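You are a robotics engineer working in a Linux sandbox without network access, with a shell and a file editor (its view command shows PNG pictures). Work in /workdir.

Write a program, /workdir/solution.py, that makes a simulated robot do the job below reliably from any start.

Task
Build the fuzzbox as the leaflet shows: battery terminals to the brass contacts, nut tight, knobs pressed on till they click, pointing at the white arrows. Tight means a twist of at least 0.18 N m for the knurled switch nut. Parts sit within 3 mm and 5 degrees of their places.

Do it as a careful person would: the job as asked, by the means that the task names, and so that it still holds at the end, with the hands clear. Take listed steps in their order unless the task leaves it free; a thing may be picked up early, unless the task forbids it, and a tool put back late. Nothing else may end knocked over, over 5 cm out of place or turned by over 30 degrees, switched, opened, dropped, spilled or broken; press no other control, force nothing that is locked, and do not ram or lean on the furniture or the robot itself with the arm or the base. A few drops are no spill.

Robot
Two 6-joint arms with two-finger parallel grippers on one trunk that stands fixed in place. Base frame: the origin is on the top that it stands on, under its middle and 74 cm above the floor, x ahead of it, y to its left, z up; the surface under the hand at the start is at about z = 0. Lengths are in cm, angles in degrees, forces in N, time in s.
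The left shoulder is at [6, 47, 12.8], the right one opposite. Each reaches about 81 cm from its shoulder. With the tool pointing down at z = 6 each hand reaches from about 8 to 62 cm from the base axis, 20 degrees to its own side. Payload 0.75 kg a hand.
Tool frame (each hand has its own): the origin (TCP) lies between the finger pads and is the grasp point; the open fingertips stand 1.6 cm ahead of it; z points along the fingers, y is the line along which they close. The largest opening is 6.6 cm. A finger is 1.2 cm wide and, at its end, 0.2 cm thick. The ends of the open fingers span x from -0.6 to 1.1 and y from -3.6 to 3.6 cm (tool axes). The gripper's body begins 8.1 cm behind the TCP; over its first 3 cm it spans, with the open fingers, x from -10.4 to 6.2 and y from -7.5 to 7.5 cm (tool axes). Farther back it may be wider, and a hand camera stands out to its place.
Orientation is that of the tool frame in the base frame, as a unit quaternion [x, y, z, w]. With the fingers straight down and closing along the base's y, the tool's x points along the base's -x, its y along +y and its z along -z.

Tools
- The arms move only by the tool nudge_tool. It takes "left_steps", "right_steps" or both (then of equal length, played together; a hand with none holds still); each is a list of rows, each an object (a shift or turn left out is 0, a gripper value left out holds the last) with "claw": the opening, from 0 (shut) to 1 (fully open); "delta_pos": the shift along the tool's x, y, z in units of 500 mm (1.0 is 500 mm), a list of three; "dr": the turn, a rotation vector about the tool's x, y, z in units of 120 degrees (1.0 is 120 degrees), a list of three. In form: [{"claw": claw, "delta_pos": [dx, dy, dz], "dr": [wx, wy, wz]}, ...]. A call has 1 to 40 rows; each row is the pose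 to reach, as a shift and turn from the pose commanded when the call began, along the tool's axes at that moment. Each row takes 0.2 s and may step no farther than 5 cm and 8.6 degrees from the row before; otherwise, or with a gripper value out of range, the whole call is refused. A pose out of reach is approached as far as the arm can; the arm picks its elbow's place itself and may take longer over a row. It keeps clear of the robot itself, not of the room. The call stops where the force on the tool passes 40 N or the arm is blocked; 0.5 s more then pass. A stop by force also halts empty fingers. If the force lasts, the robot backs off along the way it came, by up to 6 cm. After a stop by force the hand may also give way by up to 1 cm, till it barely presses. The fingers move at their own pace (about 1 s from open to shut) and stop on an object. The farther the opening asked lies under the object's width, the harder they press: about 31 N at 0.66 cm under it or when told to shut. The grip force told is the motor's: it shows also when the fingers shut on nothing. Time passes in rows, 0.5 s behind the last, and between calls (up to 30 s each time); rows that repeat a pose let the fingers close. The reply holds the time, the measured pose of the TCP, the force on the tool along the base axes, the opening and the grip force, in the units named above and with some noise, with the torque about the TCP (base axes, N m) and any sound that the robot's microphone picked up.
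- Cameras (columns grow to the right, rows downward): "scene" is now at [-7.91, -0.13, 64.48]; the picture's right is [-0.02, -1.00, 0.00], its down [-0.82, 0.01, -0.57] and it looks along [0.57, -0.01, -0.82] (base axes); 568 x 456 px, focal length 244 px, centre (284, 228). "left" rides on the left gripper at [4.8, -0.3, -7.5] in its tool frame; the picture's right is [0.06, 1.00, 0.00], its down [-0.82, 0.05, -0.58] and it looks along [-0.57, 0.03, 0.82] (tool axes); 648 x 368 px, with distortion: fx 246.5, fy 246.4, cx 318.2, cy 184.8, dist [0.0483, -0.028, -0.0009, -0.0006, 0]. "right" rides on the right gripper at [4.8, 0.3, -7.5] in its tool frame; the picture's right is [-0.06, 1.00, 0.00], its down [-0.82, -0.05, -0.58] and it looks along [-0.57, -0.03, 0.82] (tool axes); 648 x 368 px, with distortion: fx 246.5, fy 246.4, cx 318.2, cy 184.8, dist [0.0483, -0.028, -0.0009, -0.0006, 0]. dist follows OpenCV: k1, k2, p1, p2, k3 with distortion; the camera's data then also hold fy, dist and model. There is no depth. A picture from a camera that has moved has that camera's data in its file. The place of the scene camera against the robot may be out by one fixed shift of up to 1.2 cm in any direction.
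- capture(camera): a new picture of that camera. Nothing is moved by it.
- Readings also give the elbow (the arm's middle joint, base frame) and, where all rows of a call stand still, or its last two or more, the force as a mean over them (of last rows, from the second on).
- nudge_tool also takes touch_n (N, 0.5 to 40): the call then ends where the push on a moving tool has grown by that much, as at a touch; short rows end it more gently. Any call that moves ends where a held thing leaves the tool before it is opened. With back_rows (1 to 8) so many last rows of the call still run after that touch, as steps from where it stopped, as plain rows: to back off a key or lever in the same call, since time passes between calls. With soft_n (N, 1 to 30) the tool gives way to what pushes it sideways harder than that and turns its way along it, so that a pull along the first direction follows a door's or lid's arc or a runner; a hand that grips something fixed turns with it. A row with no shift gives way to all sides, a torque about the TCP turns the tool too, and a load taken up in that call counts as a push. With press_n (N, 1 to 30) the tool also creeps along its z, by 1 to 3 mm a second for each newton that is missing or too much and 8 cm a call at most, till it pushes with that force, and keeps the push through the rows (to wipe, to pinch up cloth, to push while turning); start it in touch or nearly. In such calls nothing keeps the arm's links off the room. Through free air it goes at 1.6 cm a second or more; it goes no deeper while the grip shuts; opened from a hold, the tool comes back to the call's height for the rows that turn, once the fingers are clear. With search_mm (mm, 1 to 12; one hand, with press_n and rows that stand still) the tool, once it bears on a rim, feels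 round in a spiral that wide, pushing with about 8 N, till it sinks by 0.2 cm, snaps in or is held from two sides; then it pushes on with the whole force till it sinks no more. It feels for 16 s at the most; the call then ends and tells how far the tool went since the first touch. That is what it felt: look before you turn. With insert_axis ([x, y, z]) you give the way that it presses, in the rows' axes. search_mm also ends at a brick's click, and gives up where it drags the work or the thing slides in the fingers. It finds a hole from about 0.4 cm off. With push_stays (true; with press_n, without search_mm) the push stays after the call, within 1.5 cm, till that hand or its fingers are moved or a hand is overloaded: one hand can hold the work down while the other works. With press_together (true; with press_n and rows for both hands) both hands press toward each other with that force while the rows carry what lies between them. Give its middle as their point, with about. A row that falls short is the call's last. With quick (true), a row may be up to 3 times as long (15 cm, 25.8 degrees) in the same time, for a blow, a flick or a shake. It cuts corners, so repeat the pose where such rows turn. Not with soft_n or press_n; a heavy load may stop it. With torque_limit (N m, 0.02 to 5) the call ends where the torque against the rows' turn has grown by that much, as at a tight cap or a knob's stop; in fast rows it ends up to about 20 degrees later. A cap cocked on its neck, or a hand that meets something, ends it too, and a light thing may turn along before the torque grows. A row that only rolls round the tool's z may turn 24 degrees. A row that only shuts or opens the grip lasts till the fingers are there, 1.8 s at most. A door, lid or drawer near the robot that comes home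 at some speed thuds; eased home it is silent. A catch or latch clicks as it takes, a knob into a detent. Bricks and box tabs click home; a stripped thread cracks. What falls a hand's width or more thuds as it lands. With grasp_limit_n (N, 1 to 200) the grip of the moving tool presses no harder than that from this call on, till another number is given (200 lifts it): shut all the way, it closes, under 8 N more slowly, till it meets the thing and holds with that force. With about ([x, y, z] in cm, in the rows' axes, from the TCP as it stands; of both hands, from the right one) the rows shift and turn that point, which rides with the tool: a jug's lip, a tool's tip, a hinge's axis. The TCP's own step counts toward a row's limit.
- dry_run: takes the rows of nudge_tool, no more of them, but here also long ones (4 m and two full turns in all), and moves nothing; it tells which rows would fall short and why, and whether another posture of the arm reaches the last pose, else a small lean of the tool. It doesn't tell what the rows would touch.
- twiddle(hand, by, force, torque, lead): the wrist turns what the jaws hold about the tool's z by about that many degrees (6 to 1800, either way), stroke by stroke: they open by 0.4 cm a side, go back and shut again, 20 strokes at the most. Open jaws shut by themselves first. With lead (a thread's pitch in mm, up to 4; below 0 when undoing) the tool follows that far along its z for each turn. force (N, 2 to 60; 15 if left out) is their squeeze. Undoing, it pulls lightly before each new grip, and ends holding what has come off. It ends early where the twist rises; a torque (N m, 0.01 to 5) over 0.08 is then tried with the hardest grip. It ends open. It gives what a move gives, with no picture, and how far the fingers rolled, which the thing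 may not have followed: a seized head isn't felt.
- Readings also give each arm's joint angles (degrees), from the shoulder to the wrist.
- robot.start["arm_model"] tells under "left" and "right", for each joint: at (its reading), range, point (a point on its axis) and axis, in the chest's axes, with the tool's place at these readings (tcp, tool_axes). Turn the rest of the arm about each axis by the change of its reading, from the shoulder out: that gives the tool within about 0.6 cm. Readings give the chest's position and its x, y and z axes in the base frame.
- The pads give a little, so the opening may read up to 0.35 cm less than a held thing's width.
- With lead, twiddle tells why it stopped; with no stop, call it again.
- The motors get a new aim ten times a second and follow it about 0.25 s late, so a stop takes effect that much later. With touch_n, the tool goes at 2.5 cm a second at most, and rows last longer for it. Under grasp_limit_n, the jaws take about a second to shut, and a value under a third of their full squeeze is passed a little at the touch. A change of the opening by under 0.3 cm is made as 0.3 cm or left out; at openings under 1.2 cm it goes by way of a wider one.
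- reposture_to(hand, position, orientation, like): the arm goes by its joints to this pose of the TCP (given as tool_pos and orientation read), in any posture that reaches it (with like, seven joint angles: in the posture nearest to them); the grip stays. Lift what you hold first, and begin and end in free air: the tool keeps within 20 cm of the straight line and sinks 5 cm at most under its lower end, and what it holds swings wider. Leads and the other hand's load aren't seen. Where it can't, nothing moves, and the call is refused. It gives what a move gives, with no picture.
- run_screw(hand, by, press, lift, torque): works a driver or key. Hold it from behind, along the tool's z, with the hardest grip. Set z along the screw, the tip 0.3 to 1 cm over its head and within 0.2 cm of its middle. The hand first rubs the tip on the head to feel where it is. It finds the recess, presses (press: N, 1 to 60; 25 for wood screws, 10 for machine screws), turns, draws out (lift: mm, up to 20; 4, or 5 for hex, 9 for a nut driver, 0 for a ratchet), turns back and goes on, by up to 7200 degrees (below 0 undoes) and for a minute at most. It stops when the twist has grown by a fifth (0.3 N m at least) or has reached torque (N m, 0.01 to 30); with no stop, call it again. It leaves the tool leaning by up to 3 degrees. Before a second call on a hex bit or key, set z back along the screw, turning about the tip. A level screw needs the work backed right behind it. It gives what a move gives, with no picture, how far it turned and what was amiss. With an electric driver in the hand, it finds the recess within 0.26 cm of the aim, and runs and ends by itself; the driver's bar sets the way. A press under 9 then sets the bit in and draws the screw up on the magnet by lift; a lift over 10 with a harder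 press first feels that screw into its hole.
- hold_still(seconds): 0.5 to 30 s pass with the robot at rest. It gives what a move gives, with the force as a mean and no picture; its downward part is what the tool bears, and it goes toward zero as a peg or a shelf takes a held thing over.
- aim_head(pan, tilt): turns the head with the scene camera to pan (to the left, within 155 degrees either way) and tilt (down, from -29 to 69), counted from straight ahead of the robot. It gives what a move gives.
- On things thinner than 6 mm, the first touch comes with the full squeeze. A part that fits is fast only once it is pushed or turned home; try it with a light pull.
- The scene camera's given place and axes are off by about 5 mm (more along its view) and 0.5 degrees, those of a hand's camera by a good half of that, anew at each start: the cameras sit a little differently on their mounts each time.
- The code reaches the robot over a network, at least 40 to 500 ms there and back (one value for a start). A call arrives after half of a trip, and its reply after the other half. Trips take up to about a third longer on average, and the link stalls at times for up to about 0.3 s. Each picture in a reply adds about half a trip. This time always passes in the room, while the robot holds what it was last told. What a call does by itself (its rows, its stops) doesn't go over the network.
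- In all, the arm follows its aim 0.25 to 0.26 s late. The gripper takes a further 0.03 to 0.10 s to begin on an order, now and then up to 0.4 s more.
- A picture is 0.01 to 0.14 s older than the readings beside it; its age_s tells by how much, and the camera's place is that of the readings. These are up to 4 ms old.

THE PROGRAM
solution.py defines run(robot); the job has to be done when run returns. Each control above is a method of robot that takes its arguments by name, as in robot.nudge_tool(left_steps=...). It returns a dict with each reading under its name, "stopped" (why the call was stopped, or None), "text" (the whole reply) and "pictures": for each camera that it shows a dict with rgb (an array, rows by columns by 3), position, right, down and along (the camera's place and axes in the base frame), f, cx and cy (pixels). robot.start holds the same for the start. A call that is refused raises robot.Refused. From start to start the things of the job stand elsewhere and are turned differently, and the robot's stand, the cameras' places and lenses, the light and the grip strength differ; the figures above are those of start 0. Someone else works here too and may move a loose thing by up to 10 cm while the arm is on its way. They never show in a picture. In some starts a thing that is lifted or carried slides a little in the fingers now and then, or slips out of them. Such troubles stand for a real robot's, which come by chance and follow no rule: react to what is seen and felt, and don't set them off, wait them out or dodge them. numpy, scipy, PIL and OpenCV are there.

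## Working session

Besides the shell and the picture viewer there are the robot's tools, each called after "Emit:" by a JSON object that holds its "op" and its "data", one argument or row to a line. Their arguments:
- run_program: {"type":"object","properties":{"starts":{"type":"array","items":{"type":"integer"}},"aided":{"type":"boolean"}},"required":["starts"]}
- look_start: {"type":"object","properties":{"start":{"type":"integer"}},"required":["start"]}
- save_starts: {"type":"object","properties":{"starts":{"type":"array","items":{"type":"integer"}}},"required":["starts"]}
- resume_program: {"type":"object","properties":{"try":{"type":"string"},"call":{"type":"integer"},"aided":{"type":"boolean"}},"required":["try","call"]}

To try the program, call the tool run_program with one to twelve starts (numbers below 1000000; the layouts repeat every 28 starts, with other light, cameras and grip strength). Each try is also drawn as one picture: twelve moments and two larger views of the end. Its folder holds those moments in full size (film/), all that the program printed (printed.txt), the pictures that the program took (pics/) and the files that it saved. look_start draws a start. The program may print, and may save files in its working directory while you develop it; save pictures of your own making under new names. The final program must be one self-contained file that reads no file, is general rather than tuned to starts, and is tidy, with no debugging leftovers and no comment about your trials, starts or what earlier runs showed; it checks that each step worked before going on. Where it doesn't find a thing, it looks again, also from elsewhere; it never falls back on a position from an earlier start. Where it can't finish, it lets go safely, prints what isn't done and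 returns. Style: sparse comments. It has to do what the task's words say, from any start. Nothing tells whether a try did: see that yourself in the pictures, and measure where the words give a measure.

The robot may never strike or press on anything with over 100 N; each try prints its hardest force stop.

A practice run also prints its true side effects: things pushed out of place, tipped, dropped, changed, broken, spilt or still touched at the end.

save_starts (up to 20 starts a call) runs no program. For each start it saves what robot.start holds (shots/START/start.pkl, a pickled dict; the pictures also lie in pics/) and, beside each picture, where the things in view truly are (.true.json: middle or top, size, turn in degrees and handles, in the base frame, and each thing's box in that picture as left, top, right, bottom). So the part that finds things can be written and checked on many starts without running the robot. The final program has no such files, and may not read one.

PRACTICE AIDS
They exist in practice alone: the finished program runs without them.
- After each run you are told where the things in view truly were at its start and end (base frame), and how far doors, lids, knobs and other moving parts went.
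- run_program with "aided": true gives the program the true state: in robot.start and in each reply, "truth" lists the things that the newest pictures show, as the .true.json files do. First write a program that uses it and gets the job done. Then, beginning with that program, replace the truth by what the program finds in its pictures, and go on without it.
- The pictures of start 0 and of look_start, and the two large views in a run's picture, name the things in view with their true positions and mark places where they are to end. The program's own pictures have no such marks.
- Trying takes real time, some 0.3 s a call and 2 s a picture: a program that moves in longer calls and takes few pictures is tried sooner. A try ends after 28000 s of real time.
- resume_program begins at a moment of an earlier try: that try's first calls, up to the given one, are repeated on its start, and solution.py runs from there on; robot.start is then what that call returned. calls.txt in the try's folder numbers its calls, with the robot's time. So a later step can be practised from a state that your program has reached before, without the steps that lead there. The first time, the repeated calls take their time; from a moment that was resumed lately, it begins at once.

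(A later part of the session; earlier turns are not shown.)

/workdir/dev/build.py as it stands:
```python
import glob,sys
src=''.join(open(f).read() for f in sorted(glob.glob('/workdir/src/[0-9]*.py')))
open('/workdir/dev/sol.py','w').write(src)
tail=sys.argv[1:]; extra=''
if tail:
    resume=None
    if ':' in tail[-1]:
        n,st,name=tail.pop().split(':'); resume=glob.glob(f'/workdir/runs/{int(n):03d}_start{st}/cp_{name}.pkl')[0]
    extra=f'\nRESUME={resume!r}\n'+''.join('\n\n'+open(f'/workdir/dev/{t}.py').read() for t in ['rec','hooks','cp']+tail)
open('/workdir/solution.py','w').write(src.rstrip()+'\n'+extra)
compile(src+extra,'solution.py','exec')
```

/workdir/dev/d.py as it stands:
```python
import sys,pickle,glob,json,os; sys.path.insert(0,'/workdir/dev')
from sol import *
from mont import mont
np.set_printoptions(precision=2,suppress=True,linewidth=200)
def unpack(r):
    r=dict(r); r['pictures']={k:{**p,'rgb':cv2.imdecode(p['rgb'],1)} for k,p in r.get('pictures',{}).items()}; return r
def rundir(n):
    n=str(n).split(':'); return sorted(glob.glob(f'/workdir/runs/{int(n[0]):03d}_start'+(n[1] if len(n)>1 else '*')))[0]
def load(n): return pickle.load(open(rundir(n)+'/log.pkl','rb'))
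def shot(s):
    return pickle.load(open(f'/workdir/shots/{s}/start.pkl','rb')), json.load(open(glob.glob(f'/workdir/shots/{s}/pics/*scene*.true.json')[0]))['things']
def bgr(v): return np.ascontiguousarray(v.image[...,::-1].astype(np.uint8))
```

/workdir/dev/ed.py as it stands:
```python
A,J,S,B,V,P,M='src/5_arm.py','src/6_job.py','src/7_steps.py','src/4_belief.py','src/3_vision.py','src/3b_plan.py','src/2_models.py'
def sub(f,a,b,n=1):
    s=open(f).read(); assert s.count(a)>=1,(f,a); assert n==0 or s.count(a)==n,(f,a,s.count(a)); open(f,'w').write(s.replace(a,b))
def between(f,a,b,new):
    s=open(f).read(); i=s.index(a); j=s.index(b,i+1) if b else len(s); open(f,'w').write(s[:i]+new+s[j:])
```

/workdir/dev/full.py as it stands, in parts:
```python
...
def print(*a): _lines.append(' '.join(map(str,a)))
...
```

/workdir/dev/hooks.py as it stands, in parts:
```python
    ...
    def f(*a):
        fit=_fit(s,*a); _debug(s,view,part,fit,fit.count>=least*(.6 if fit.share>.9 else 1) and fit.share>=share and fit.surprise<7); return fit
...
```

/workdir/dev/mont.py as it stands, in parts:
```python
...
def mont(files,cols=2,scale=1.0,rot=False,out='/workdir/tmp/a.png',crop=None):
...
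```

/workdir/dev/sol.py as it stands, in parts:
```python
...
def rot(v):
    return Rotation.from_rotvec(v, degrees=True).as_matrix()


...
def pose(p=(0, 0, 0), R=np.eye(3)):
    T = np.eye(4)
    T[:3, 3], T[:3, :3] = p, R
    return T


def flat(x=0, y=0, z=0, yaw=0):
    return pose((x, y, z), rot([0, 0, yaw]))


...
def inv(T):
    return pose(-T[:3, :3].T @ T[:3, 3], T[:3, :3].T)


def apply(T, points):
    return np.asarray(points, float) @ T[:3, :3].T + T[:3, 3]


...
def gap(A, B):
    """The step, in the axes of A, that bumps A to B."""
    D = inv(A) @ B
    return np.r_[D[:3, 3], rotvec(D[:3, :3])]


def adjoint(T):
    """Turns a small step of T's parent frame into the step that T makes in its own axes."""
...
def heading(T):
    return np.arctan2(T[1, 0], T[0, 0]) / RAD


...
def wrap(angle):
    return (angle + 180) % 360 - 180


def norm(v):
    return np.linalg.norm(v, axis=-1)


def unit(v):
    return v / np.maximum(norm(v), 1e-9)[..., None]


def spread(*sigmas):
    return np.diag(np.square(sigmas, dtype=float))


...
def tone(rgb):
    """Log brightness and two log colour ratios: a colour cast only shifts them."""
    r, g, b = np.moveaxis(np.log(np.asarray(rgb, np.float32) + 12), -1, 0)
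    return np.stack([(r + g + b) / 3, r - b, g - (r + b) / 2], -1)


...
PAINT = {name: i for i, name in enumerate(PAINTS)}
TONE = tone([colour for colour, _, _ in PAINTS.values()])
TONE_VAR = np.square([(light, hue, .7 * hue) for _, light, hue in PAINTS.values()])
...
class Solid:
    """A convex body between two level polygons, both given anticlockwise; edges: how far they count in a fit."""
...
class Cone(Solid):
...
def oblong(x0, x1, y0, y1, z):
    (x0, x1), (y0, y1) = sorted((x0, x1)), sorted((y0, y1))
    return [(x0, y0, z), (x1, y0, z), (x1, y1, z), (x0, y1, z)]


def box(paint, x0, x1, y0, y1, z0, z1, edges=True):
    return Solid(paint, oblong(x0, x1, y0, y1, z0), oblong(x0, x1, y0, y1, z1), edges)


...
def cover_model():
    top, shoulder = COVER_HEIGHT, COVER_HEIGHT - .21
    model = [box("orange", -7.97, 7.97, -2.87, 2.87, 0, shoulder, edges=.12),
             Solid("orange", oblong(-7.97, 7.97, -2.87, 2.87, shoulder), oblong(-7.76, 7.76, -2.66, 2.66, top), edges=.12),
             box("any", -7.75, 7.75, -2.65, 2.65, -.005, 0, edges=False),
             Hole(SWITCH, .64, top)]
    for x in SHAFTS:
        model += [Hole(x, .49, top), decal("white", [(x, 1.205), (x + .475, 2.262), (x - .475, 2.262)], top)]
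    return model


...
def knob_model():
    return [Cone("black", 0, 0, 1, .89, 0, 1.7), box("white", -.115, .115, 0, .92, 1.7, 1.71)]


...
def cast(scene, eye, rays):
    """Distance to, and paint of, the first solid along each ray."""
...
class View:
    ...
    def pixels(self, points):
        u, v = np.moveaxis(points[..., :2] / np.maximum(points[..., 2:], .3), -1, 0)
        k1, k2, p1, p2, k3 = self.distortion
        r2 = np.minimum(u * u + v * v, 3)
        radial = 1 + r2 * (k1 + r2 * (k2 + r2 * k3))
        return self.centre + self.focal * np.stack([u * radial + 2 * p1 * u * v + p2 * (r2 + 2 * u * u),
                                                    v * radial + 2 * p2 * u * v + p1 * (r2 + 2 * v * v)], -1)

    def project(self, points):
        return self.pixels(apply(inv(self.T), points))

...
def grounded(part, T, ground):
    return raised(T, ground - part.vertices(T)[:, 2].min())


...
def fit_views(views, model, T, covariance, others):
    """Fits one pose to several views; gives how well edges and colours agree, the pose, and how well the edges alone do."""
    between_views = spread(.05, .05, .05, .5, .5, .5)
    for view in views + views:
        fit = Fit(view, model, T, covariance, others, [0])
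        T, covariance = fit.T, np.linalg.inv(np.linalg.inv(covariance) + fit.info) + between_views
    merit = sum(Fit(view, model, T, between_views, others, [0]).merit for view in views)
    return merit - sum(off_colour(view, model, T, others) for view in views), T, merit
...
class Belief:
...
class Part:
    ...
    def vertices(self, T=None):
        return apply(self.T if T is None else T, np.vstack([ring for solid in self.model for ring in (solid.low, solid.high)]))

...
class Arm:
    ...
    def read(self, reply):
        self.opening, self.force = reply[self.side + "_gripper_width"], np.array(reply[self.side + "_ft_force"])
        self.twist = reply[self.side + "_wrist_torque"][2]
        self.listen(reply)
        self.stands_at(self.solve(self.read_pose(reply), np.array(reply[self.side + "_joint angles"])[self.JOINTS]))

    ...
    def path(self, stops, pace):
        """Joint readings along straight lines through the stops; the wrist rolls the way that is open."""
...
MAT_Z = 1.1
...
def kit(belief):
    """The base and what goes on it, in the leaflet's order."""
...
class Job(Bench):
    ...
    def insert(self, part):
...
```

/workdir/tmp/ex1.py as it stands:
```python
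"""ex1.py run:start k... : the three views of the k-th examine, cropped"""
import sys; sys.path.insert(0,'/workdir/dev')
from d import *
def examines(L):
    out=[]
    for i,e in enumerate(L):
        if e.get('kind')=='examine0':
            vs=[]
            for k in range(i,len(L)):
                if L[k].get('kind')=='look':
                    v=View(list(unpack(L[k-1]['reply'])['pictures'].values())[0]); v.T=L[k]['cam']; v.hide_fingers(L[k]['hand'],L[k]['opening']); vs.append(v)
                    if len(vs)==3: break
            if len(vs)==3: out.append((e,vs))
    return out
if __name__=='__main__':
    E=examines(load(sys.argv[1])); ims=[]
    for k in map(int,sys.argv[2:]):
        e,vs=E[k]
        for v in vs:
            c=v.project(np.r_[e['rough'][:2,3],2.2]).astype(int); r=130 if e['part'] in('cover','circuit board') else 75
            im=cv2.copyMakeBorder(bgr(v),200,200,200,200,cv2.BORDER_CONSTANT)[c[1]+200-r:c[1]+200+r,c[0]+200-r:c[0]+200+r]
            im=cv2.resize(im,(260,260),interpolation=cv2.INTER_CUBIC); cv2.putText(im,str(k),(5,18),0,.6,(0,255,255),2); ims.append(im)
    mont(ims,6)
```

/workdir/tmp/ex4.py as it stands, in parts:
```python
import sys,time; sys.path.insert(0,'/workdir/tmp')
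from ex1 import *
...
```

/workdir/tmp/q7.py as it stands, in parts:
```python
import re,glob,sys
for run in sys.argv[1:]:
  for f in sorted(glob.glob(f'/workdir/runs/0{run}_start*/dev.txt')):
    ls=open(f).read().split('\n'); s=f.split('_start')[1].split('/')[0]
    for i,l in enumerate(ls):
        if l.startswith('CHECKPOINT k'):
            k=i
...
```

```bash
cd /workdir && cp -r src tmp/src_run53 && python3 - <<'E'
import sys; sys.path.insert(0,'dev')
from ed import *
sub(M,'''    return [Cone("black", 0, 0, 1, .89, 0, 1.7), box("white", -.115, .115, 0, .92, 1.7, 1.71)]''',
'''    return [Cone("black", 0, 0, 1, .89, 0, 1.7), box("white", -.115, .115, 0, .92, 1.7, 1.71),
            Solid("white", oblong(-.115, .115, .8, .985, .4), oblong(-.115, .115, .8, .92, 1.7), edges=False)]''')
E
python3 dev/build.py; cat > tmp/lk.py <<'E'
import sys,time; sys.path.insert(0,'/workdir/tmp')
from ex1 import *
from scipy.spatial import ConvexHull
def skin(model, count):
    """Patches spread evenly over a model's surface: their places, their areas as outward vectors, and their paints."""
    faces = [(hull.points[corners], plane[:3], solid.paint) for solid in model
             for hull in [ConvexHull(np.vstack([solid.low, solid.high]))] for corners, plane in zip(hull.simplices, hull.equations)]
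    corners, normals, paints = map(np.array, zip(*faces))
    areas = np.cumsum(norm(np.cross(corners[:, 1] - corners[:, 0], corners[:, 2] - corners[:, 0]))) / 2
    i = np.searchsorted(areas, (np.arange(count) + .5) / count * areas[-1])
    shares = np.diff(np.sort(np.outer(np.arange(count), (.7549, .5698)) % 1), prepend=0, append=1)
    points = (shares[..., None] * corners[i]).sum(1)
    bare = np.all([((points + .002 * normals[i]) @ solid.normals.T - solid.offsets).max(1) > 0 for solid in model], 0)
    return points[bare], normals[i][bare] * areas[-1] / count, paints[i][bare]

class Likeness:
    """Tells, for many poses at once, how much better a part's paints explain some views than what is behind it does."""
    def __init__(self, part, views, others):
        self.points, self.areas, self.paints = skin(part.model, 700)
        self.maps = []
        for view in views:
            tones = view.tone[::2, ::2]
            rays = view.rays(2 * np.argwhere(np.isfinite(tones[..., 0]))[:, ::-1])
            depth, behind = (a.reshape(tones.shape[:2]) for a in cast(others, view.T[:3, 3], rays))
            misfits = np.minimum(((tones - TONE[:, None, None]) ** 2 / (TONE_VAR[:, None, None]*[LV,1,1])).sum(3) / CAP, 1)
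            misfits[PAINT["mirror"]] = .5
            rest = np.where(np.isinf(depth), misfits[[PAINT["mat"], PAINT["wood"]]].min(0), np.take_along_axis(misfits, behind[None], 0)[0])
            gains = np.pad(((rest - misfits) * view.free[::2, ::2])[:, 1:-1, 1:-1], ((0,), (1,), (1,)))
            gains[PAINT["any"]] = 0
            self.maps.append((view, gains, depth))
    def __call__(self, poses):
        total = 0
        for view, gains, depth in self.maps:
            T = (inv(view.T) @ poses).swapaxes(1, 2).astype(np.float32)
            seen = self.points @ T[:, :3, :3] + T[:, 3:, :3]
            size = np.maximum(-(self.areas @ T[:, :3, :3] * seen).sum(2), 0) / seen[..., 2] ** 3 * view.focal.prod()
            u, v = np.clip(view.pixels(seen) / 2 + .5, 0, np.subtract(depth.shape[::-1], 1)).astype(int).T
            total += (size.T * gains[self.paints[:, None], v, u] * (seen[..., 2].T < depth[v, u] + .3)).sum(0)
        return total / 25
LV,CAP=2.5,10
def likely_poses(like, part, rough, ground):
    rng, middle = np.random.default_rng(0), flat(z=part.size[2] / 2)
    corners = apply(inv(middle), np.vstack([part.model[0].low, part.model[0].high]))
    radius = norm(corners).max()
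    poses = np.array([pose(rough, R) for R in Rotation.random(96, rng).as_matrix()])
    for k,step in enumerate(np.geomspace(1.5, .05, 30)):
        brood = np.repeat(poses, 10, 0)
        steps = step * rng.normal(size=(len(brood), 6)) * rng.random((len(brood), 1)) * (np.arange(len(brood)) % 10 > 0)[:, None]
        brood[:, :3, :3] = brood[:, :3, :3] @ rot(steps[:, 3:] * TURN)
        brood[:, :3, 3] += steps[:, :3]
        brood[:, 2, 3] = np.maximum(brood[:, 2, 3], ground - (brood[:, 2, :3] @ corners.T).min(1))
        scores = like(brood @ inv(middle)).reshape(-1, 10)
        poses = brood.reshape(-1, 10, 4, 4)[np.arange(len(poses)), scores.argmax(1)]
        order=np.argsort(-scores.max(1))[:max(12,int(len(poses)*.9))]; poses=poses[order]
    return poses @ inv(middle)
TURN=40
if __name__=='__main__':
  parts=kit(Belief()); ims=[]
  for a in sys.argv[1:]:
    r,ks=a.split('/'); E=examines(load(r))
    for k in map(int,ks.split(',')):
        e,vs=E[k]; part=parts[e['idx']]; others=[(p.model,T) for p,T in zip(parts,e['all']) if T is not None and p is not part]
        rough=np.r_[e['rough'][:2,3],2.2]; g=MAT_Z if rough[0]>13 else 0
        t=time.time(); like=Likeness(part,vs,others); t1=time.time(); P=likely_poses(like,part,rough,g); t2=time.time(); s=like(P)
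        print(r,k,part.name,'%.1f %.1f'%(t1-t,t2-t1))
        for T,x in list(zip(P,s))[:6]: print('   %4.0f'%x,apply(T,(0,0,part.size[2]/2)),'z',T[:3,2],'x',T[:3,0],flush=True)
E
timeout 500 python3 tmp/lk.py 51:12/0 52:3/0 52:8/0 53:3/1
```

```text
51:12 0 battery 1.2 0.9
    187 [31.03  7.51  2.2 ] z [-0.07  0.16 -0.99] x [-0.9  -0.44 -0.01]
    185 [31.    7.55  2.44] z [-0.1   0.33 -0.94] x [-0.89 -0.45 -0.06]
    184 [31.    7.59  2.56] z [-0.26  0.33 -0.91] x [-0.86 -0.5   0.07]
    183 [31.02  7.62  2.37] z [-0.11  0.33 -0.94] x [-0.92 -0.4  -0.03]
    182 [31.07  7.37  2.08] z [ 0.07  0.   -1.  ] x [-0.89 -0.45 -0.06]
    182 [30.72  7.34  2.21] z [ 0.09 -0.07 -0.99] x [0.9  0.44 0.05]
52:3 0 knob 1.0 1.5
    109 [ 41.22 -14.83   2.09] z [ 0.84 -0.54 -0.01] x [-0.53 -0.82 -0.24]
    108 [ 41.15 -14.79   2.08] z [-0.81  0.58 -0.08] x [0.5  0.74 0.45]
    107 [ 41.25 -14.85   2.06] z [ 0.78 -0.62 -0.09] x [0.31 0.24 0.92]
    106 [ 41.21 -14.79   2.05] z [ 0.75 -0.66 -0.06] x [-0.11 -0.21  0.97]
    106 [ 41.22 -14.83   2.08] z [ 0.71 -0.7  -0.04] x [-0.33 -0.39  0.86]
    105 [ 41.1  -14.74   2.22] z [-0.73  0.6  -0.32] x [0.47 0.79 0.4 ]
52:8 0 knob 1.2 1.5
    131 [39.44 -4.33  2.1 ] z [ 0.89 -0.46 -0.01] x [-0.45 -0.87 -0.21]
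    130 [39.41 -4.26  2.11] z [ 0.9  -0.43 -0.  ] x [-0.43 -0.9   0.1 ]
    129 [39.37 -4.24  2.11] z [-0.91  0.39 -0.13] x [0.29 0.84 0.46]
    129 [39.39 -4.26  2.06] z [-0.88  0.47 -0.06] x [0.41 0.82 0.39]
    129 [39.41 -4.29  2.12] z [ 0.87 -0.5  -0.  ] x [-0.36 -0.62 -0.7 ]
    128 [39.45 -4.29  2.06] z [ 0.84 -0.54 -0.06] x [-0.42 -0.71  0.57]
53:3 1 knob 1.1 1.6
    120 [38.17  1.59  2.15] z [ 0.03 -1.    0.06] x [-0.55 -0.07 -0.83]
    119 [38.14  1.59  2.14] z [-0.04 -1.    0.04] x [-0.53 -0.01 -0.85]
    118 [38.18  1.59  2.14] z [ 0.07 -1.    0.02] x [-0.77 -0.07 -0.63]
    118 [38.21  1.68  2.08] z [ 0.24  0.96 -0.11] x [ 0.94 -0.26 -0.23]
    118 [38.22  1.67  2.09] z [ 0.03  0.99 -0.12] x [ 0.96 -0.06 -0.27]
    118 [38.2   1.66  2.11] z [ 0.1   0.98 -0.15] x [ 0.88 -0.16 -0.45]
```

```bash
cd /workdir && python3 - <<'E'
s=open('tmp/lk.py').read()
s=s.replace("skin(part.model, 700)","skin([solid for solid in part.model if solid.paint != PAINT['any']], 700)")
s=s.replace("        brood[:, :3, :3] = brood[:, :3, :3] @ rot(steps[:, 3:] * TURN)\n","""        jumps = np.zeros((len(poses), 10, 3))
        jumps[:, 1:4] = 180 * np.eye(3)
        jumps[:, 4, 2] = rng.uniform(0, 360, len(poses))
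        brood[:, :3, :3] = brood[:, :3, :3] @ rot(steps[:, 3:] * TURN) @ rot(jumps.reshape(-1, 3))
""").replace("np.repeat(poses, 10, 0)","np.repeat(poses, 16, 0)").replace("% 10 > 0","% 16 > 4").replace("(len(poses), 10, 3)","(len(poses), 16, 3)").replace("reshape(-1, 10","reshape(-1, 16")
i=s.index("if __name__")
s=s[:i]+'''def judge(e,vs,parts):
    part=parts[e['idx']]; others=[(p.model,T) for p,T in zip(parts,e['all']) if T is not None and p is not part]
    rough=np.r_[e['rough'][:2,3],2.2]; g=MAT_Z if rough[0]>13 and abs(rough[1]-4)<33 else 0
    like=Likeness(part,vs,others); P=likely_poses(like,part,rough,g); keep=[]
    for T in P:
        if all(norm(gap(o,T)[3:])>8 for o in keep): keep.append(T)
    F=[]
    for T in keep[:5]:
        C=spread(.2,.2,.2,5,5,5); mid=flat(z=part.size[2]/2); A=adjoint(inv(mid)); _,T2,m=fit_views(vs,part.model,T,A@C@A.T,others)
        F.append((m+like(T2[None])[0],m,T2,T))
    return part,sorted(F,key=lambda f:-f[0]),g,like(P[:1])[0]
if __name__=='__main__':
  parts=kit(Belief())
  for a in sys.argv[1:]:
    r,_,ks=a.partition('/'); E=examines(load(r)); old=[l[8:] for l in open(rundir(r)+'/dev.txt') if l.startswith('EXAMINE')] if os.path.exists(rundir(r)+'/dev.txt') else []
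    for k in map(int,ks.split(',')) if ks else range(len(E)):
        t=time.time(); part,F,g,s0=judge(*E[k],parts); s,m,T,T0=F[0]
        print(r,k,part.name[:3],'%.0fs like %.0f/%.0f edge %.0f 2nd %.0f'%(time.time()-t,s-m,s0,m,F[1][0]-s if len(F)>1 else -999),T[:3,3].round(1),'y%.0f'%heading(T),T[2,:3],'low %.1f'%(part.vertices(T)[:,2].min()-g),'| moved %.0f'%norm(gap(T,T0)[3:]),'| old',old[k].strip().replace(part.name,'') if k<len(old) else '',flush=True)
'''
open('tmp/lk.py','w').write(s)
E
grep -c EXAMINE runs/*/dev.txt | grep -v ":0" | sed 's/runs.0//; s/_start/:/; s/.dev.txt:/ x/' | tr '\n' ' '; echo; timeout 550 python3 tmp/lk.py 51:12 52:3/0 52:8/0 53:3/1 51:13 51:14 51:18 51:19 51:20 51:22 51:23
```

```text
30:3 x1 31:6 x1 33:5 x1 34:3 x10 35:1 x2 36:5 x23 37:3 x11 38:6 x3 39:5 x11 40:5 x1 41:5 x2 42:5 x10 43:5 x10 44:3 x2 45:6 x3 46:5 x3 47:10 x1 48:7 x1 49:0 x1 51:12 x7 51:13 x2 51:14 x1 51:17 x4 51:18 x1 51:19 x2 51:20 x1 51:21 x4 51:22 x1 51:23 x3 
51:12 0 bat 4s like 241/247 edge 123 2nd -0 [30.4  7.4  1.8] y28 [-0.18  0.31  0.93] low -0.1 | moved 1 | old  False [30.24  8.26  2.17] yaw 24 up [0.04 0.99 0.12]
51:12 1 bat 4s like 239/245 edge 125 2nd -1 [30.4  7.5  1.9] y28 [-0.19  0.3   0.93] low -0.1 | moved 5 | old  False [30.39  8.24  2.26] yaw 12 up [ 0.02  0.99 -0.16]
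51:12 2 bat 4s like 238/248 edge 115 2nd -3 [30.4  7.5  1.8] y29 [-0.17  0.3   0.94] low -0.1 | moved 7 | old  True [30.94  7.18  3.64] yaw 29 up [-0.22 -0.36 -0.91]
51:12 3 bat 5s like 155/161 edge 140 2nd -1 [36.3  4.   2.3] y-91 [-0.01  1.   -0.  ] low -0.2 | moved 22 | old  True [36.3   3.99  2.43] yaw -91 up [-0.01  1.    0.  ]
51:12 4 bat 3s like 262/276 edge 135 2nd -1 [38.2  2.5  1.2] y-1 [ 0.03 -0.03  1.  ] low 0.0 | moved 5 | old  True [38.24  2.53  1.21] yaw -1 up [ 0.03 -0.02  1.  ]
51:12 5 cir 7s like -42/12 edge -49 2nd -35 [ 37.7 -43.5   1.7] y-75 [-0.03 -0.96 -0.28] low -0.6 | moved 2 | old  True [ 38.2  -39.51   0.05] yaw 104 up [-0.01  0.01  1.  ]
51:12 6 cov 8s like 878/873 edge 82 2nd -32 [34.  20.3  4.5] y-30 [ 0.02  0.14 -0.99] low -0.5 | moved 9 | old  True [34.01 20.15  1.2 ] yaw 150 up [ 0.01 -0.02  1.  ]
52:3 0 kno 5s like 109/112 edge 67 2nd -4 [ 40.5 -14.2   1.8] y-129 [-0.35 -0.94  0.02] low -0.3 | moved 3 | old 
52:8 0 kno 5s like 127/132 edge 56 2nd -1 [38.6 -3.8  1.9] y-117 [ 0.06 -1.    0.03] low -0.3 | moved 9 | old 
53:3 1 kno 5s like 115/120 edge 77 2nd -3 [38.3  2.5  1.9] y-172 [-0.95 -0.3   0.05] low -0.2 | moved 6 | old 
51:13 0 cir 6s like 196/203 edge 279 2nd -0 [ 24.1 -10.6   1.8] y-91 [0.13 0.01 0.99] low -0.1 | moved 3 | old  True [ 24.14 -10.55   1.85] yaw -91 up [0.13 0.01 0.99]
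51:13 1 cov 7s like 530/532 edge 367 2nd -277 [29.  26.8  1. ] y175 [ 0.01 -0.01  1.  ] low -0.2 | moved 4 | old  True [28.98 26.78  1.18] yaw 175 up [ 0.01 -0.01  1.  ]
51:14 0 cov 8s like 753/723 edge 261 2nd -225 [19.9  5.5  1. ] y-101 [-0.05  0.2   0.98] low -1.1 | moved 6 | old  True [19.86  5.48  0.97] yaw -101 up [-0.05  0.21  0.98]
51:18 0 bat 3s like 241/249 edge 128 2nd -999 [36.  21.3  1.1] y151 [0.06 0.01 1.  ] low -0.1 | moved 3 | old  True [35.98 21.34  1.22] yaw 151 up [ 0.06 -0.    1.  ]
51:19 0 cir 7s like 107/105 edge 208 2nd -117 [24.6  5.1  2.8] y-91 [0.   0.76 0.65] low -0.0 | moved 3 | old  True [24.62  5.1   2.78] yaw -91 up [-0.    0.76  0.65]
51:19 1 cir 6s like 237/252 edge 297 2nd -154 [35.9 12.1  1. ] y-90 [ 0. -0.  1.] low -0.1 | moved 1 | old  True [35.87 12.09  1.11] yaw -90 up [ 0. -0.  1.]
51:20 0 cov 7s like 476/485 edge 254 2nd -0 [27.2 21.   1.3] y-78 [-0.01 -0.03  1.  ] low -0.0 | moved 2 | old  True [27.21 20.98  1.26] yaw -78 up [-0.01 -0.03  1.  ]
51:22 0 cov 7s like 567/527 edge 267 2nd -194 [21.8  9.5  2. ] y-77 [0.1  0.42 0.9 ] low -1.1 | moved 20 | old  True [21.83  9.54  2.01] yaw -77 up [0.1  0.42 0.9 ]
51:23 0 cir 6s like 233/249 edge 286 2nd -148 [22.7 -7.7  1.8] y-97 [-0.    0.32  0.95] low -0.0 | moved 1 | old  True [22.72 -7.65  1.81] yaw -97 up [-0.    0.32  0.95]
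51:23 1 cir 7s like 71/58 edge -28 2nd -87 [ 36.5 -40.5   0.8] y116 [0.02 0.34 0.94] low -0.1 | moved 5 | old  True [ 36.48 -40.46   0.12] yaw 116 up [-0.02  0.02  1.  ]
51:23 2 cir 6s like 225/251 edge 271 2nd -3 [20.9 -4.9  1.3] y-111 [-0.04  0.13  0.99] low -0.3 | moved 4 | old  True [20.9  -4.87  1.33] yaw -111 up [-0.04  0.13  0.99]
```

```bash
cd /workdir && cat > tmp/lk2.py <<'E'
import sys; sys.path.insert(0,'/workdir/tmp')
from lk import *
parts=kit(Belief()); ims=[]
for a in sys.argv[1:]:
    r,k=a.split('/'); e,vs=examines(load(r))[int(k)]; part=parts[e['idx']]; others=[(p.model,T) for p,T in zip(parts,e['all']) if T is not None and p is not part]
    like=Likeness(part,vs,others); print(e['rough'][:3,3]); row=[]
    for v,g,d in like.maps:
        c=v.project(np.r_[e['rough'][:2,3],2.2]).astype(int); R=130 if part.long else 50
        crop=lambda im: cv2.resize(cv2.copyMakeBorder(im,200,200,200,200,cv2.BORDER_CONSTANT)[c[1]+200-R:c[1]+200+R,c[0]+200-R:c[0]+200+R],(260,260))
        G=g[like.paints[len(like.paints)//2 if part.name=='nut' else 0]]
        ims+=[crop(bgr(v)),crop(cv2.cvtColor(cv2.resize((127+127*G).astype(np.uint8),None,fx=2,fy=2),cv2.COLOR_GRAY2BGR))]
mont(ims,6)
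E
python3 tmp/lk2.py 51:12/5 51:23/1 51:12/6
```

```text
[ 39.74 -45.08   2.1 ]
[ 39.43 -44.91   2.1 ]
[34.89 20.03  1.1 ]
```

View /workdir/tmp/a.png

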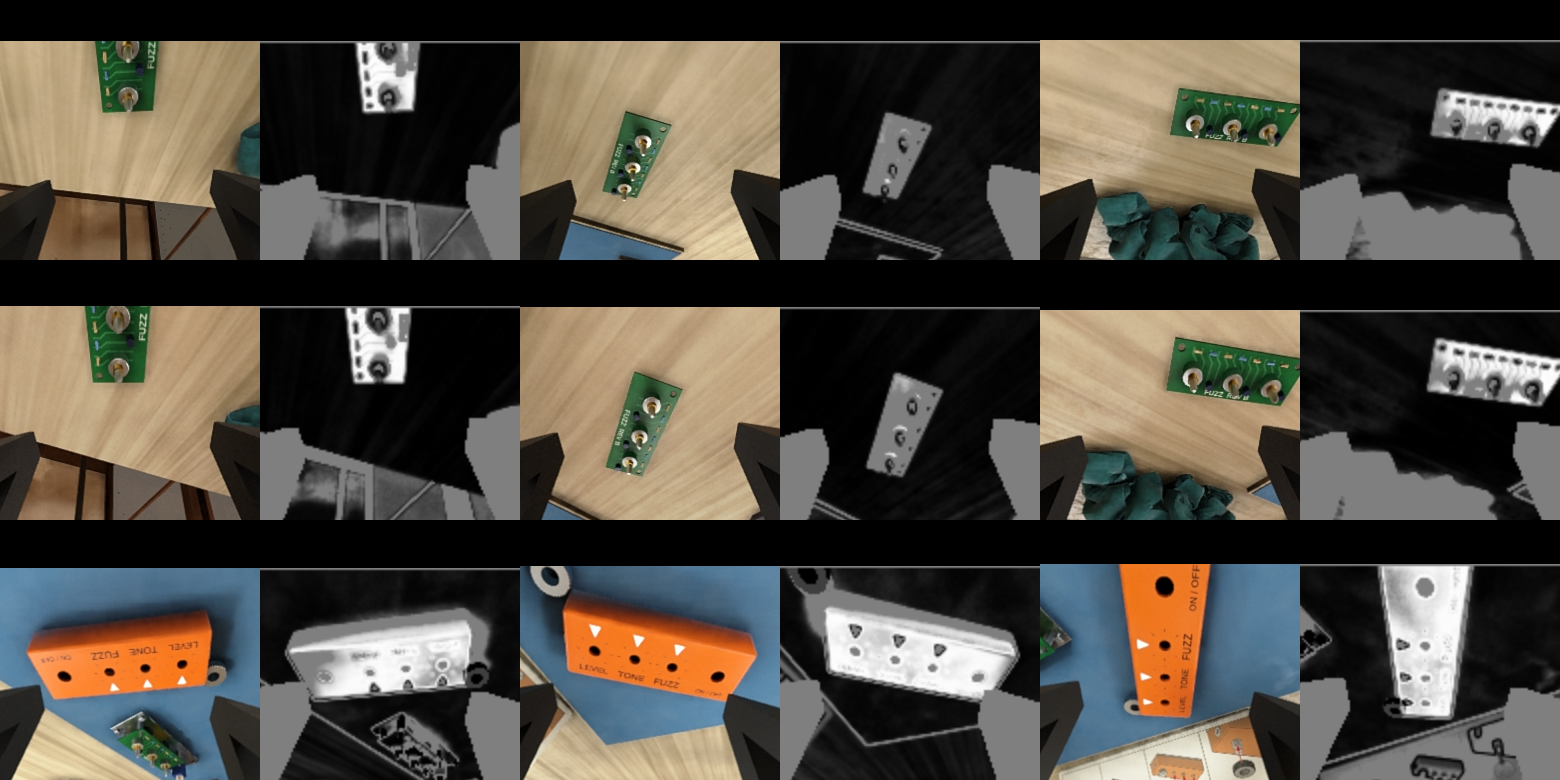

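```bash
cd /workdir && python3 - <<'E'
s=open('tmp/lk.py').read()
s=s.replace("misfits = np.minimum(((tones - TONE[:, None, None]) ** 2 / (TONE_VAR[:, None, None]*[LV,1,1])).sum(3) / CAP, 1)","misfits = 1 - 1 / (1 + ((tones - TONE[:, None, None]) ** 2 / (TONE_VAR[:, None, None]*[LV,1,1])).sum(3) / CAP)")
s=s.replace("LV,CAP=2.5,10","LV,CAP=2.5,10")
s=s.replace("pose(rough, R) for R","pose(rough + (1 + part.size[0] / 5) * rng.normal(size=3) * [1, 1, 0], R) for R")
s=s.replace("    for T in keep[:5]:\n","    mid=flat(z=part.size[2]/2)\n    for T in keep[:3]+[keep[0]@mid@pose(R=rot(t))@inv(mid) for t in 180*np.eye(3)]:\n")
s=s.replace("r,k,part.name[:3],'%.0fs like %.0f/%.0f edge %.0f 2nd %.0f'%(time.time()-t,s-m,s0,m,F[1][0]-s if len(F)>1 else -999),T[:3,3].round(1),'y%.0f'%heading(T),T[2,:3],'low %.1f'%(part.vertices(T)[:,2].min()-g),'| moved %.0f'%norm(gap(T,T0)[3:]),'| old',old[k].strip().replace(part.name,'') if k<len(old) else '',flush=True)",
"r,k,part.name[:3],'L%.0f E%.0f'%(s-m,m),'same' if same(T,old,k) else f'{T[:3,3].round(1)} y{heading(T):.0f} {T[2,:3]} low {part.vertices(T)[:,2].min()-g:.1f} | old '+(old[k].strip().replace(part.name,'') if k<len(old) else ''),flush=True,end='; ' if same(T,old,k) else '\\n')")
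s=s.replace("if __name__","""import re
def same(T,old,k):
    if k>=len(old): return False
    x=np.array(re.findall(r'-?\\d+\\.?\\d*',old[k]),float)
    return len(x)==7 and norm(x[:3]-T[:3,3])<.4 and norm(x[4:]-T[2,:3])<.08 and abs(wrap(x[3]-heading(T)))<5
if __name__""")
open('tmp/lk.py','w').write(s)
E
(timeout 560 python3 tmp/lk.py 51:12 52:3/0 52:8/0 53:3/1 51:13 51:14 51:18 51:19 51:20 51:22 51:23 44:3 45:6 46:5 47:10 48:7 49:0 > tmp/o1.txt &
timeout 560 python3 tmp/lk.py 43:5 42:5 38:6 41:5 37:3 35:1 > tmp/o2.txt; wait); cat tmp/o1.txt tmp/o2.txt
```

```text
51:12 0 bat L230 E123 [30.4  7.4  1.8] y28 [-0.18  0.31  0.93] low -0.1 | old  False [30.24  8.26  2.17] yaw 24 up [0.04 0.99 0.12]
51:12 1 bat L228 E125 [30.4  7.5  1.9] y28 [-0.19  0.3   0.93] low -0.1 | old  False [30.39  8.24  2.26] yaw 12 up [ 0.02  0.99 -0.16]
51:12 2 bat L233 E115 [30.4  7.5  1.8] y29 [-0.17  0.3   0.94] low -0.1 | old  True [30.94  7.18  3.64] yaw 29 up [-0.22 -0.36 -0.91]
51:12 3 bat L146 E140 same; 51:12 4 bat L234 E135 same; 51:12 5 cir L121 E238 same; 51:12 6 cov L857 E331 same; 52:3 0 kno L75 E63 [ 40.5 -14.2   1.8] y-129 [-0.29 -0.96  0.02] low -0.3 | old 
52:8 0 kno L89 E57 [38.6 -3.8  1.9] y-116 [-0.45 -0.89  0.03] low -0.2 | old 
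53:3 1 kno L76 E72 [38.3  2.5  1.9] y-177 [-0.77 -0.64  0.05] low -0.2 | old 
51:13 0 cir L170 E277 same; 51:13 1 cov L499 E305 same; 51:14 0 cov L762 E260 same; 51:18 0 bat L222 E128 same; 51:19 0 cir L134 E206 same; 51:19 1 cir L208 E296 same; 51:20 0 cov L561 E254 same; 51:22 0 cov L619 E269 same; 51:23 0 cir L223 E288 same; 51:23 1 cir L130 E251 same; 51:23 2 cir L206 E270 same; 44:3 0 bat L170 E100 same; 44:3 1 bat L75 E133 same; 45:6 0 bat L75 E93 same; 45:6 1 bat L103 E144 same; 45:6 2 bat L141 E120 same; 46:5 0 cov L522 E-22 [9.7 5.8 0.1] y-86 [-0.01 -0.21  0.98] low -0.6 | old  True [9.96 5.98 3.52] yaw -84 up [ 0.01 -0.02 -1.  ]
46:5 1 cov L538 E227 [38.6 21.6  3.9] y60 [-0.   -1.   -0.01] low -0.1 | old  True [35.73 23.26  4.05] yaw -120 up [ 0.01 -1.    0.01]
46:5 2 cov L688 E410 same; 47:10 0 cir L84 E277 same; 48:7 0 cir L114 E270 same; 49:0 0 bat L111 E99 same; 43:5 0 cov L534 E61 [9.7 6.1 0. ] y-87 [ 0.03 -0.2   0.98] low -0.8 | old  True [10.16  6.02  3.62] yaw -85 up [ 0.02  0.03 -1.  ]
43:5 1 cov L501 E176 [34.4 24.   1. ] y150 [ 0.01 -0.05  1.  ] low -0.3 | old  True [34.21 23.99  4.67] yaw 150 up [-0.02 -0.   -1.  ]
43:5 2 cov L513 E164 [34.1 23.8  1.1] y150 [0.02 0.04 1.  ] low -0.2 | old  True [34.09 23.96  4.63] yaw 150 up [-0.02 -0.   -1.  ]
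43:5 3 cov L487 E137 [34.1 23.8  1.2] y-30 [-0.02 -0.1   0.99] low -0.3 | old  True [34.17 24.01  4.64] yaw -30 up [ 0.02  0.01 -1.  ]
43:5 4 cov L495 E145 [34.1 23.8  1. ] y150 [-0.02 -0.03  1.  ] low -0.4 | old  True [34.07 23.97  4.66] yaw 150 up [-0.02 -0.   -1.  ]
43:5 5 cov L534 E127 [34.1 23.7  1.2] y149 [0.03 0.03 1.  ] low -0.2 | old  True [34.14 23.87  4.64] yaw 150 up [-0.02  0.   -1.  ]
43:5 6 cov L500 E120 [34.1 24.   4.7] y-30 [ 0.02 -0.01 -1.  ] low -0.1 | old  True [34.09 24.04  4.71] yaw 150 up [-0.02 -0.02 -1.  ]
43:5 7 cov L508 E203 [34.  23.8  1. ] y150 [-0.02 -0.03  1.  ] low -0.3 | old  True [34.04 23.96  4.7 ] yaw 150 up [-0.02 -0.02 -1.  ]
43:5 8 cov L487 E194 [34.2 24.1  1.3] y150 [ 0.01 -0.04  1.  ] low -0.0 | old  True [34.06 24.09  4.64] yaw 150 up [-0.02 -0.   -1.  ]
43:5 9 cov L500 E174 [34.2 23.9  1.4] y150 [-0.02 -0.02  1.  ] low 0.1 | old  True [34.02 24.    4.65] yaw 150 up [-0.02 -0.   -1.  ]
42:5 0 cov L507 E43 [9.9 5.8 3.6] y96 [ 0.    0.08 -1.  ] low -0.0 | old  True [10.11  6.02  3.5 ] yaw -85 up [ 0.01 -0.01 -1.  ]
42:5 1 cov L567 E109 [33.5 28.1  4.5] y-61 [ 0.02  0.01 -1.  ] low -0.1 | old  True [33.53 28.12  4.66] yaw 119 up [-0.02  0.01 -1.  ]
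42:5 2 cov L586 E287 same; 42:5 3 cov L526 E174 [34.5 23.   1. ] y-150 [-0.01 -0.02  1.  ] low -0.3 | old  True [34.46 23.09  4.55] yaw -150 up [-0.   -0.01 -1.  ]
42:5 4 cov L474 E73 [32.1 30.   1.3] y-175 [-0.03 -0.05  1.  ] low -0.2 | old  True [32.1  30.19  4.73] yaw 5 up [ 0.02  0.03 -1.  ]
42:5 5 cov L611 E275 same; 42:5 6 cov L579 E129 [36.6 26.1  4.7] y99 [-0.02 -0.02 -1.  ] low 0.0 | old  True [36.62 26.13  4.68] yaw -81 up [ 0.01 -0.   -1.  ]
42:5 7 cov L521 E103 [34.2 22.6  4.9] y-36 [ 0.02  0.13 -0.99] low -0.1 | old  True [34.21 22.47  4.83] yaw -36 up [ 0.03  0.02 -1.  ]
42:5 8 cov L574 E113 [33.4 29.3  4.8] y-56 [ 0.03 -0.01 -1.  ] low 0.1 | old  True [33.36 29.1   4.81] yaw -56 up [ 0.01 -0.11 -0.99]
42:5 9 cov L568 E118 [34.2 28.7  4.8] y-59 [ 0.02 -0.03 -1.  ] low 0.0 | old  True [34.21 28.6   4.77] yaw 121 up [-0.02  0.1  -1.  ]
38:6 0 bat L76 E95 [31.4 18.8  2.3] y-72 [ 0.01 -1.   -0.  ] low -0.1 | old  True [33.09 19.23  2.21] yaw -73 up [0.01 1.   0.02]
38:6 1 bat L75 E90 same; 38:6 2 bat L81 E88 same; 41:5 0 cov L540 E37 [9.8 6.1 3.5] y95 [-0.    0.14 -0.99] low -0.2 | old  True [10.14  5.98  3.53] yaw -86 up [ 0.01  0.01 -1.  ]
41:5 1 cov L456 E-72 [14.2  7.3  0.7] y-84 [0.09 0.31 0.95] low -2.0 | old  True [13.53  7.2   3.78] yaw 94 up [ 0.02  0.02 -1.  ]
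37:3 0 bat L183 E99 same; 37:3 1 bat L172 E125 [38.   2.   1.2] y-89 [0.03 0.04 1.  ] low 0.0 | old  True [37.28  1.9   2.39] yaw -90 up [-0.01 -0.85 -0.52]
37:3 2 bat L88 E112 [34.8 14.   1.1] y-89 [ 0.02 -0.04  1.  ] low -0.1 | old  True [34.92 13.97  2.92] yaw -89 up [-0.07  0.04 -1.  ]
37:3 3 bat L76 E147 same; 37:3 4 bat L84 E123 [37.3 19.9  1.1] y-90 [ 0.03 -0.06  1.  ] low -0.2 | old  True [37.32 19.94  2.94] yaw -89 up [-0.07 -0.02 -1.  ]
37:3 5 bat L78 E143 same; 37:3 6 bat L82 E110 [35.3 14.2  1.1] y-90 [ 0.02 -0.03  1.  ] low -0.1 | old  True [35.34 14.22  2.9 ] yaw -89 up [-0.07 -0.02 -1.  ]
37:3 7 bat L143 E134 same; 37:3 8 bat L80 E153 same; 37:3 9 bat L180 E136 [36.8  5.2  2.4] y61 [0.01 1.   0.01] low -0.1 | old  True [36.95  5.48  2.36] yaw -119 up [-0.03 -1.    0.  ]
37:3 10 bat L82 E122 same; 35:1 0 cir L394 E260 same; 35:1 1 cir L412 E383 same; 
```

```bash
cd /workdir && python3 - <<'E'
s=open('tmp/lk.py').read()
i=s.index("    F=[]\n"); k=s.index("    return part,sorted(F")
s=s[:i]+'''    F=[]; mid=flat(z=part.size[2]/2)
    flips=lambda T:[T@mid@pose(R=rot(t))@inv(mid) for t in np.vstack([np.zeros(3),180*np.eye(3)])]
    H=[(T,adjoint(inv(mid)),spread(.2,.2,.2,5,5,5)) for T in flips(keep[0])+keep[1:3]]
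    for T in flips(keep[0]):
        up=T[2,:3]; face=np.where(abs(up)==abs(up).max(),np.sign(up),0)
        if part.round and not face[2]: face=unit(up*[1,1,0])
        T=grounded(part,T@mid@pose(R=Rotation.align_vectors([up],[face])[0].as_matrix())@inv(mid),g)
        H.append((T,adjoint(pose(-(T@mid)[:3,3])@T),spread(.3,.3,.05,.3,.3,4)))
    for T,A,C in H:
        old,T2,m=fit_views(vs,part.model,T,A@C@A.T,others)
        F.append((m+like(T2[None])[0],m,T2,T))
        if V: print('      E%4.0f L%4.0f off%4.0f'%(m,F[-1][0]-m,m-old),T2[:3,3],T2[2,:3],'y%.0f'%heading(T2))
'''+s[k:]
s=s.replace("TURN=40","TURN=40; V=os.environ.get('V')")
open('tmp/lk.py','w').write(s)
E
V=1 timeout 560 python3 tmp/lk.py 43:5/0,1,7 46:5/0 
```

```text
      E  61 L 534 off 523 [9.68 6.06 0.03] [ 0.03 -0.2   0.98] y-87
      E  30 L 501 off  66 [9.9  5.94 3.52] [ 0.02 -0.09 -1.  ] y-85
      E  -3 L 455 off  93 [10.23  6.26  4.05] [-0.14  0.07 -0.99] y99
      E  28 L 502 off 528 [9.66 5.93 0.11] [-0.01  0.2   0.98] y94
      E -87 L 498 off 544 [10.46  6.25  0.43] [ 0.04 -0.21  0.98] y96
      E -35 L 521 off 516 [9.69 6.15 0.23] [-0.01  0.35  0.94] y95
      E  14 L 510 off 550 [10.05  6.17 -0.14] [ 0.04 -0.02  1.  ] y-84
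      E  34 L 504 off  64 [9.97 5.94 3.49] [ 0.01 -0.03 -1.  ] y-84
      E  35 L 521 off  64 [9.97 5.94 3.49] [-0.01  0.03 -1.  ] y96
      E  45 L 492 off 553 [ 9.97  6.19 -0.05] [-0.02 -0.01  1.  ] y95
43:5 0 cov L534 E61 [9.7 6.1 0. ] y-87 [ 0.03 -0.2   0.98] low -0.8 | old  True [10.16  6.02  3.62] yaw -85 up [ 0.02  0.03 -1.  ]
      E 111 L 494 off 145 [34.21 23.97  4.47] [-0.02  0.02 -1.  ] y150
      E 176 L 501 off 555 [34.39 24.01  1.02] [ 0.01 -0.05  1.  ] y150
      E  37 L 473 off 562 [34.5  24.31  1.44] [0.03 0.15 0.99] y-30
      E 114 L 512 off 148 [34.2  23.96  4.47] [ 0.02 -0.04 -1.  ] y-30
      E   6 L 488 off 554 [34.5  24.6   1.59] [-0.02 -0.23  0.97] y151
      E 104 L 497 off 138 [34.24 24.08  4.57] [ 0.01  0.13 -0.99] y-30
      E 112 L 481 off 147 [34.22 23.99  4.48] [-0.02 -0.   -1.  ] y150
      E 176 L 495 off 553 [34.32 23.92  0.97] [ 0.01 -0.01  1.  ] y150
      E 105 L 488 off 556 [34.27 23.81  0.99] [-0.02 -0.05  1.  ] y-30
      E 113 L 506 off 147 [34.22 23.99  4.48] [ 0.02  0.   -1.  ] y-30
43:5 1 cov L501 E176 [34.4 24.   1. ] y150 [ 0.01 -0.05  1.  ] low -0.3 | old  True [34.21 23.99  4.67] yaw 150 up [-0.02 -0.   -1.  ]
      E -51 L 474 off 636 [33.81 23.94  1.71] [-0.1  -0.14  0.98] y-33
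      E 120 L 513 off 143 [34.01 23.97  4.66] [ 0.02  0.01 -1.  ] y-30
      E  32 L 459 off 150 [34.11 24.24  5.17] [-0.15 -0.04 -0.99] y154
      E -98 L 432 off 676 [34.33 23.89  1.77] [0.14 0.15 0.98] y146
      E -11 L 483 off 583 [34.19 24.62  1.76] [0.01 0.25 0.97] y-30
      E 203 L 508 off 578 [34.01 23.78  1.01] [-0.02 -0.03  1.  ] y150
      E 110 L 507 off 570 [34.12 23.9   1.13] [-0.02 -0.01  1.  ] y-30
      E 119 L 509 off 146 [34.03 23.96  4.64] [ 0.02  0.   -1.  ] y-30
      E 119 L 500 off 144 [34.03 23.96  4.64] [-0.02 -0.   -1.  ] y150
      E 196 L 527 off 573 [34.14 23.86  1.23] [ 0.01 -0.01  1.  ] y149
43:5 7 cov L527 E196 [34.1 23.9  1.2] y149 [ 0.01 -0.01  1.  ] low -0.0 | old  True [34.04 23.96  4.7 ] yaw 150 up [-0.02 -0.02 -1.  ]
      E -53 L 500 off 538 [ 9.92  6.15 -0.1 ] [-0.01  0.22  0.98] y95
      E  -4 L 448 off  90 [10.43  6.26  4.1 ] [-0.15 -0.06 -0.99] y100
      E  -0 L 454 off  94 [10.7   6.27  4.03] [ 0.15  0.17 -0.97] y-81
      E -22 L 522 off 531 [9.73 5.76 0.08] [-0.01 -0.21  0.98] y-86
      E -46 L 491 off 545 [10.46  6.27  0.26] [0.07 0.16 0.99] y-84
      E -53 L 502 off 537 [9.74 5.93 0.45] [-0.    0.37  0.93] y93
      E -16 L 510 off 540 [10.06  5.89 -0.07] [ 0.03 -0.02  1.  ] y94
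      E  38 L 501 off  75 [9.96 5.92 3.52] [-0.01  0.03 -1.  ] y96
      E  38 L 489 off  75 [9.96 5.92 3.52] [ 0.01 -0.03 -1.  ] y-84
      E -36 L 486 off 553 [ 9.95  5.96 -0.12] [-0.01  0.01  1.  ] y-85
46:5 0 cov L501 E38 [10.   5.9  3.5] y96 [-0.01  0.03 -1.  ] low -0.0 | old  True [9.96 5.98 3.52] yaw -84 up [ 0.01 -0.02 -1.  ]
```

```bash
cd /workdir && python3 - <<'E'
import sys; sys.path.insert(0,'dev')
from ed import *
sub(M,'''             box("any", -7.75, 7.75, -2.65, 2.65, -.005, 0, edges=False),\n''','')
E
python3 dev/build.py; (timeout 570 python3 tmp/lk.py 43:5 46:5 41:5 51:12/6 51:13/1 51:14 > tmp/o1.txt &
timeout 570 python3 tmp/lk.py 42:5 51:20 51:22 40:5 33:5 39:5/0,1,2,3,4,5 > tmp/o2.txt; wait); cat tmp/o1.txt tmp/o2.txt
```

```text
43:5 0 cov L536 E131 [10.   6.   3.1] y95 [-0.    0.07 -1.  ] low -0.5 | old  True [10.16  6.02  3.62] yaw -85 up [ 0.02  0.03 -1.  ]
43:5 1 cov L500 E210 [34.3 23.9  4.1] y150 [ 0.01  0.01 -1.  ] low -0.5 | old  True [34.21 23.99  4.67] yaw 150 up [-0.02 -0.   -1.  ]
43:5 2 cov L494 E234 [34.2 23.9  4.3] y-30 [-0.01 -0.01 -1.  ] low -0.3 | old  True [34.09 23.96  4.63] yaw 150 up [-0.02 -0.   -1.  ]
43:5 3 cov L502 E231 [34.3 23.9  4.3] y150 [ 0.01  0.   -1.  ] low -0.3 | old  True [34.17 24.01  4.64] yaw -30 up [ 0.02  0.01 -1.  ]
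43:5 4 cov L502 E218 [34.1 23.8  4.3] y149 [ 0.    0.01 -1.  ] low -0.3 | old  True [34.07 23.97  4.66] yaw 150 up [-0.02 -0.   -1.  ]
43:5 5 cov L530 E220 same; 43:5 6 cov L504 E237 same; 43:5 7 cov L515 E222 same; 43:5 8 cov L504 E221 [34.  23.9  4.2] y149 [-0.02  0.02 -1.  ] low -0.5 | old  True [34.06 24.09  4.64] yaw 150 up [-0.02 -0.   -1.  ]
43:5 9 cov L494 E224 same; 46:5 0 cov L518 E103 [9.9 6.  3.1] y95 [-0.    0.02 -1.  ] low -0.4 | old  True [9.96 5.98 3.52] yaw -84 up [ 0.01 -0.02 -1.  ]
46:5 1 cov L534 E255 [35.7 23.3  3.9] y60 [-0.01  1.    0.01] low -0.2 | old  True [35.73 23.26  4.05] yaw -120 up [ 0.01 -1.    0.01]
46:5 2 cov L688 E410 same; 41:5 0 cov L518 E91 [10.   6.   3.1] y95 [ 0.    0.01 -1.  ] low -0.3 | old  True [10.14  5.98  3.53] yaw -86 up [ 0.01  0.01 -1.  ]
41:5 1 cov L409 E34 [13.9  7.5  4.3] y-88 [-0.03 -0.26 -0.97] low -1.1 | old  True [13.53  7.2   3.78] yaw 94 up [ 0.02  0.02 -1.  ]
51:12 6 cov L857 E331 same; 51:13 1 cov L516 E367 same; 51:14 0 cov L762 E260 same; 42:5 0 cov L518 E113 [9.9 6.  3.1] y95 [-0.    0.05 -1.  ] low -0.5 | old  True [10.11  6.02  3.5 ] yaw -85 up [ 0.01 -0.01 -1.  ]
42:5 1 cov L572 E197 same; 42:5 2 cov L586 E329 same; 42:5 3 cov L552 E268 same; 42:5 4 cov L468 E166 [32.1 29.9  4.4] y5 [-0.01 -0.04 -1.  ] low -0.3 | old  True [32.1  30.19  4.73] yaw 5 up [ 0.02  0.03 -1.  ]
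42:5 5 cov L617 E311 same; 42:5 6 cov L585 E193 [36.6 26.1  4.6] y98 [ 0.    0.04 -1.  ] low -0.0 | old  True [36.62 26.13  4.68] yaw -81 up [ 0.01 -0.   -1.  ]
42:5 7 cov L539 E211 [34.3 22.4  4.4] y144 [ 0.    0.02 -1.  ] low -0.1 | old  True [34.21 22.47  4.83] yaw -36 up [ 0.03  0.02 -1.  ]
42:5 8 cov L559 E196 [33.5 29.   4.5] y124 [ 0.    0.03 -1.  ] low -0.1 | old  True [33.36 29.1   4.81] yaw -56 up [ 0.01 -0.11 -0.99]
42:5 9 cov L583 E198 same; 51:20 0 cov L562 E258 same; 51:22 0 cov L619 E269 same; 40:5 0 cov L517 E110 [10.  6.  3.] y95 [-0.    0.02 -1.  ] low -0.4 | old  False [9.92 6.21 3.57] yaw 96 up [ 0.    0.03 -1.  ]
39:5 0 cov L546 E98 same; 39:5 1 cov L519 E228 [32.9 23.6  4.2] y150 [ 0.01  0.   -1.  ] low -0.4 | old  True [32.84 23.38  3.87] yaw 151 up [-0.03  0.12 -0.99]
39:5 2 cov L621 E293 same; 39:5 3 cov L531 E222 [38.2 25.3  4. ] y-150 [-0.02 -0.02 -1.  ] low -0.7 | old  True [38.12 25.28  3.81] yaw 30 up [ 0.04  0.04 -1.  ]
39:5 4 cov L461 E99 [23.9 32.2  4.4] y-11 [ 0.03  0.18 -0.98] low -0.7 | old  True [24.01 32.    3.99] yaw -11 up [ 0.02 -0.1  -0.99]
39:5 5 cov L578 E234 [29.7 19.7  5.5] y87 [-0.18 -0.98 -0.02] low 0.0 | old  True [26.31 19.69  5.44] yaw -93 up [ 0.17 -0.99  0.01]
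```

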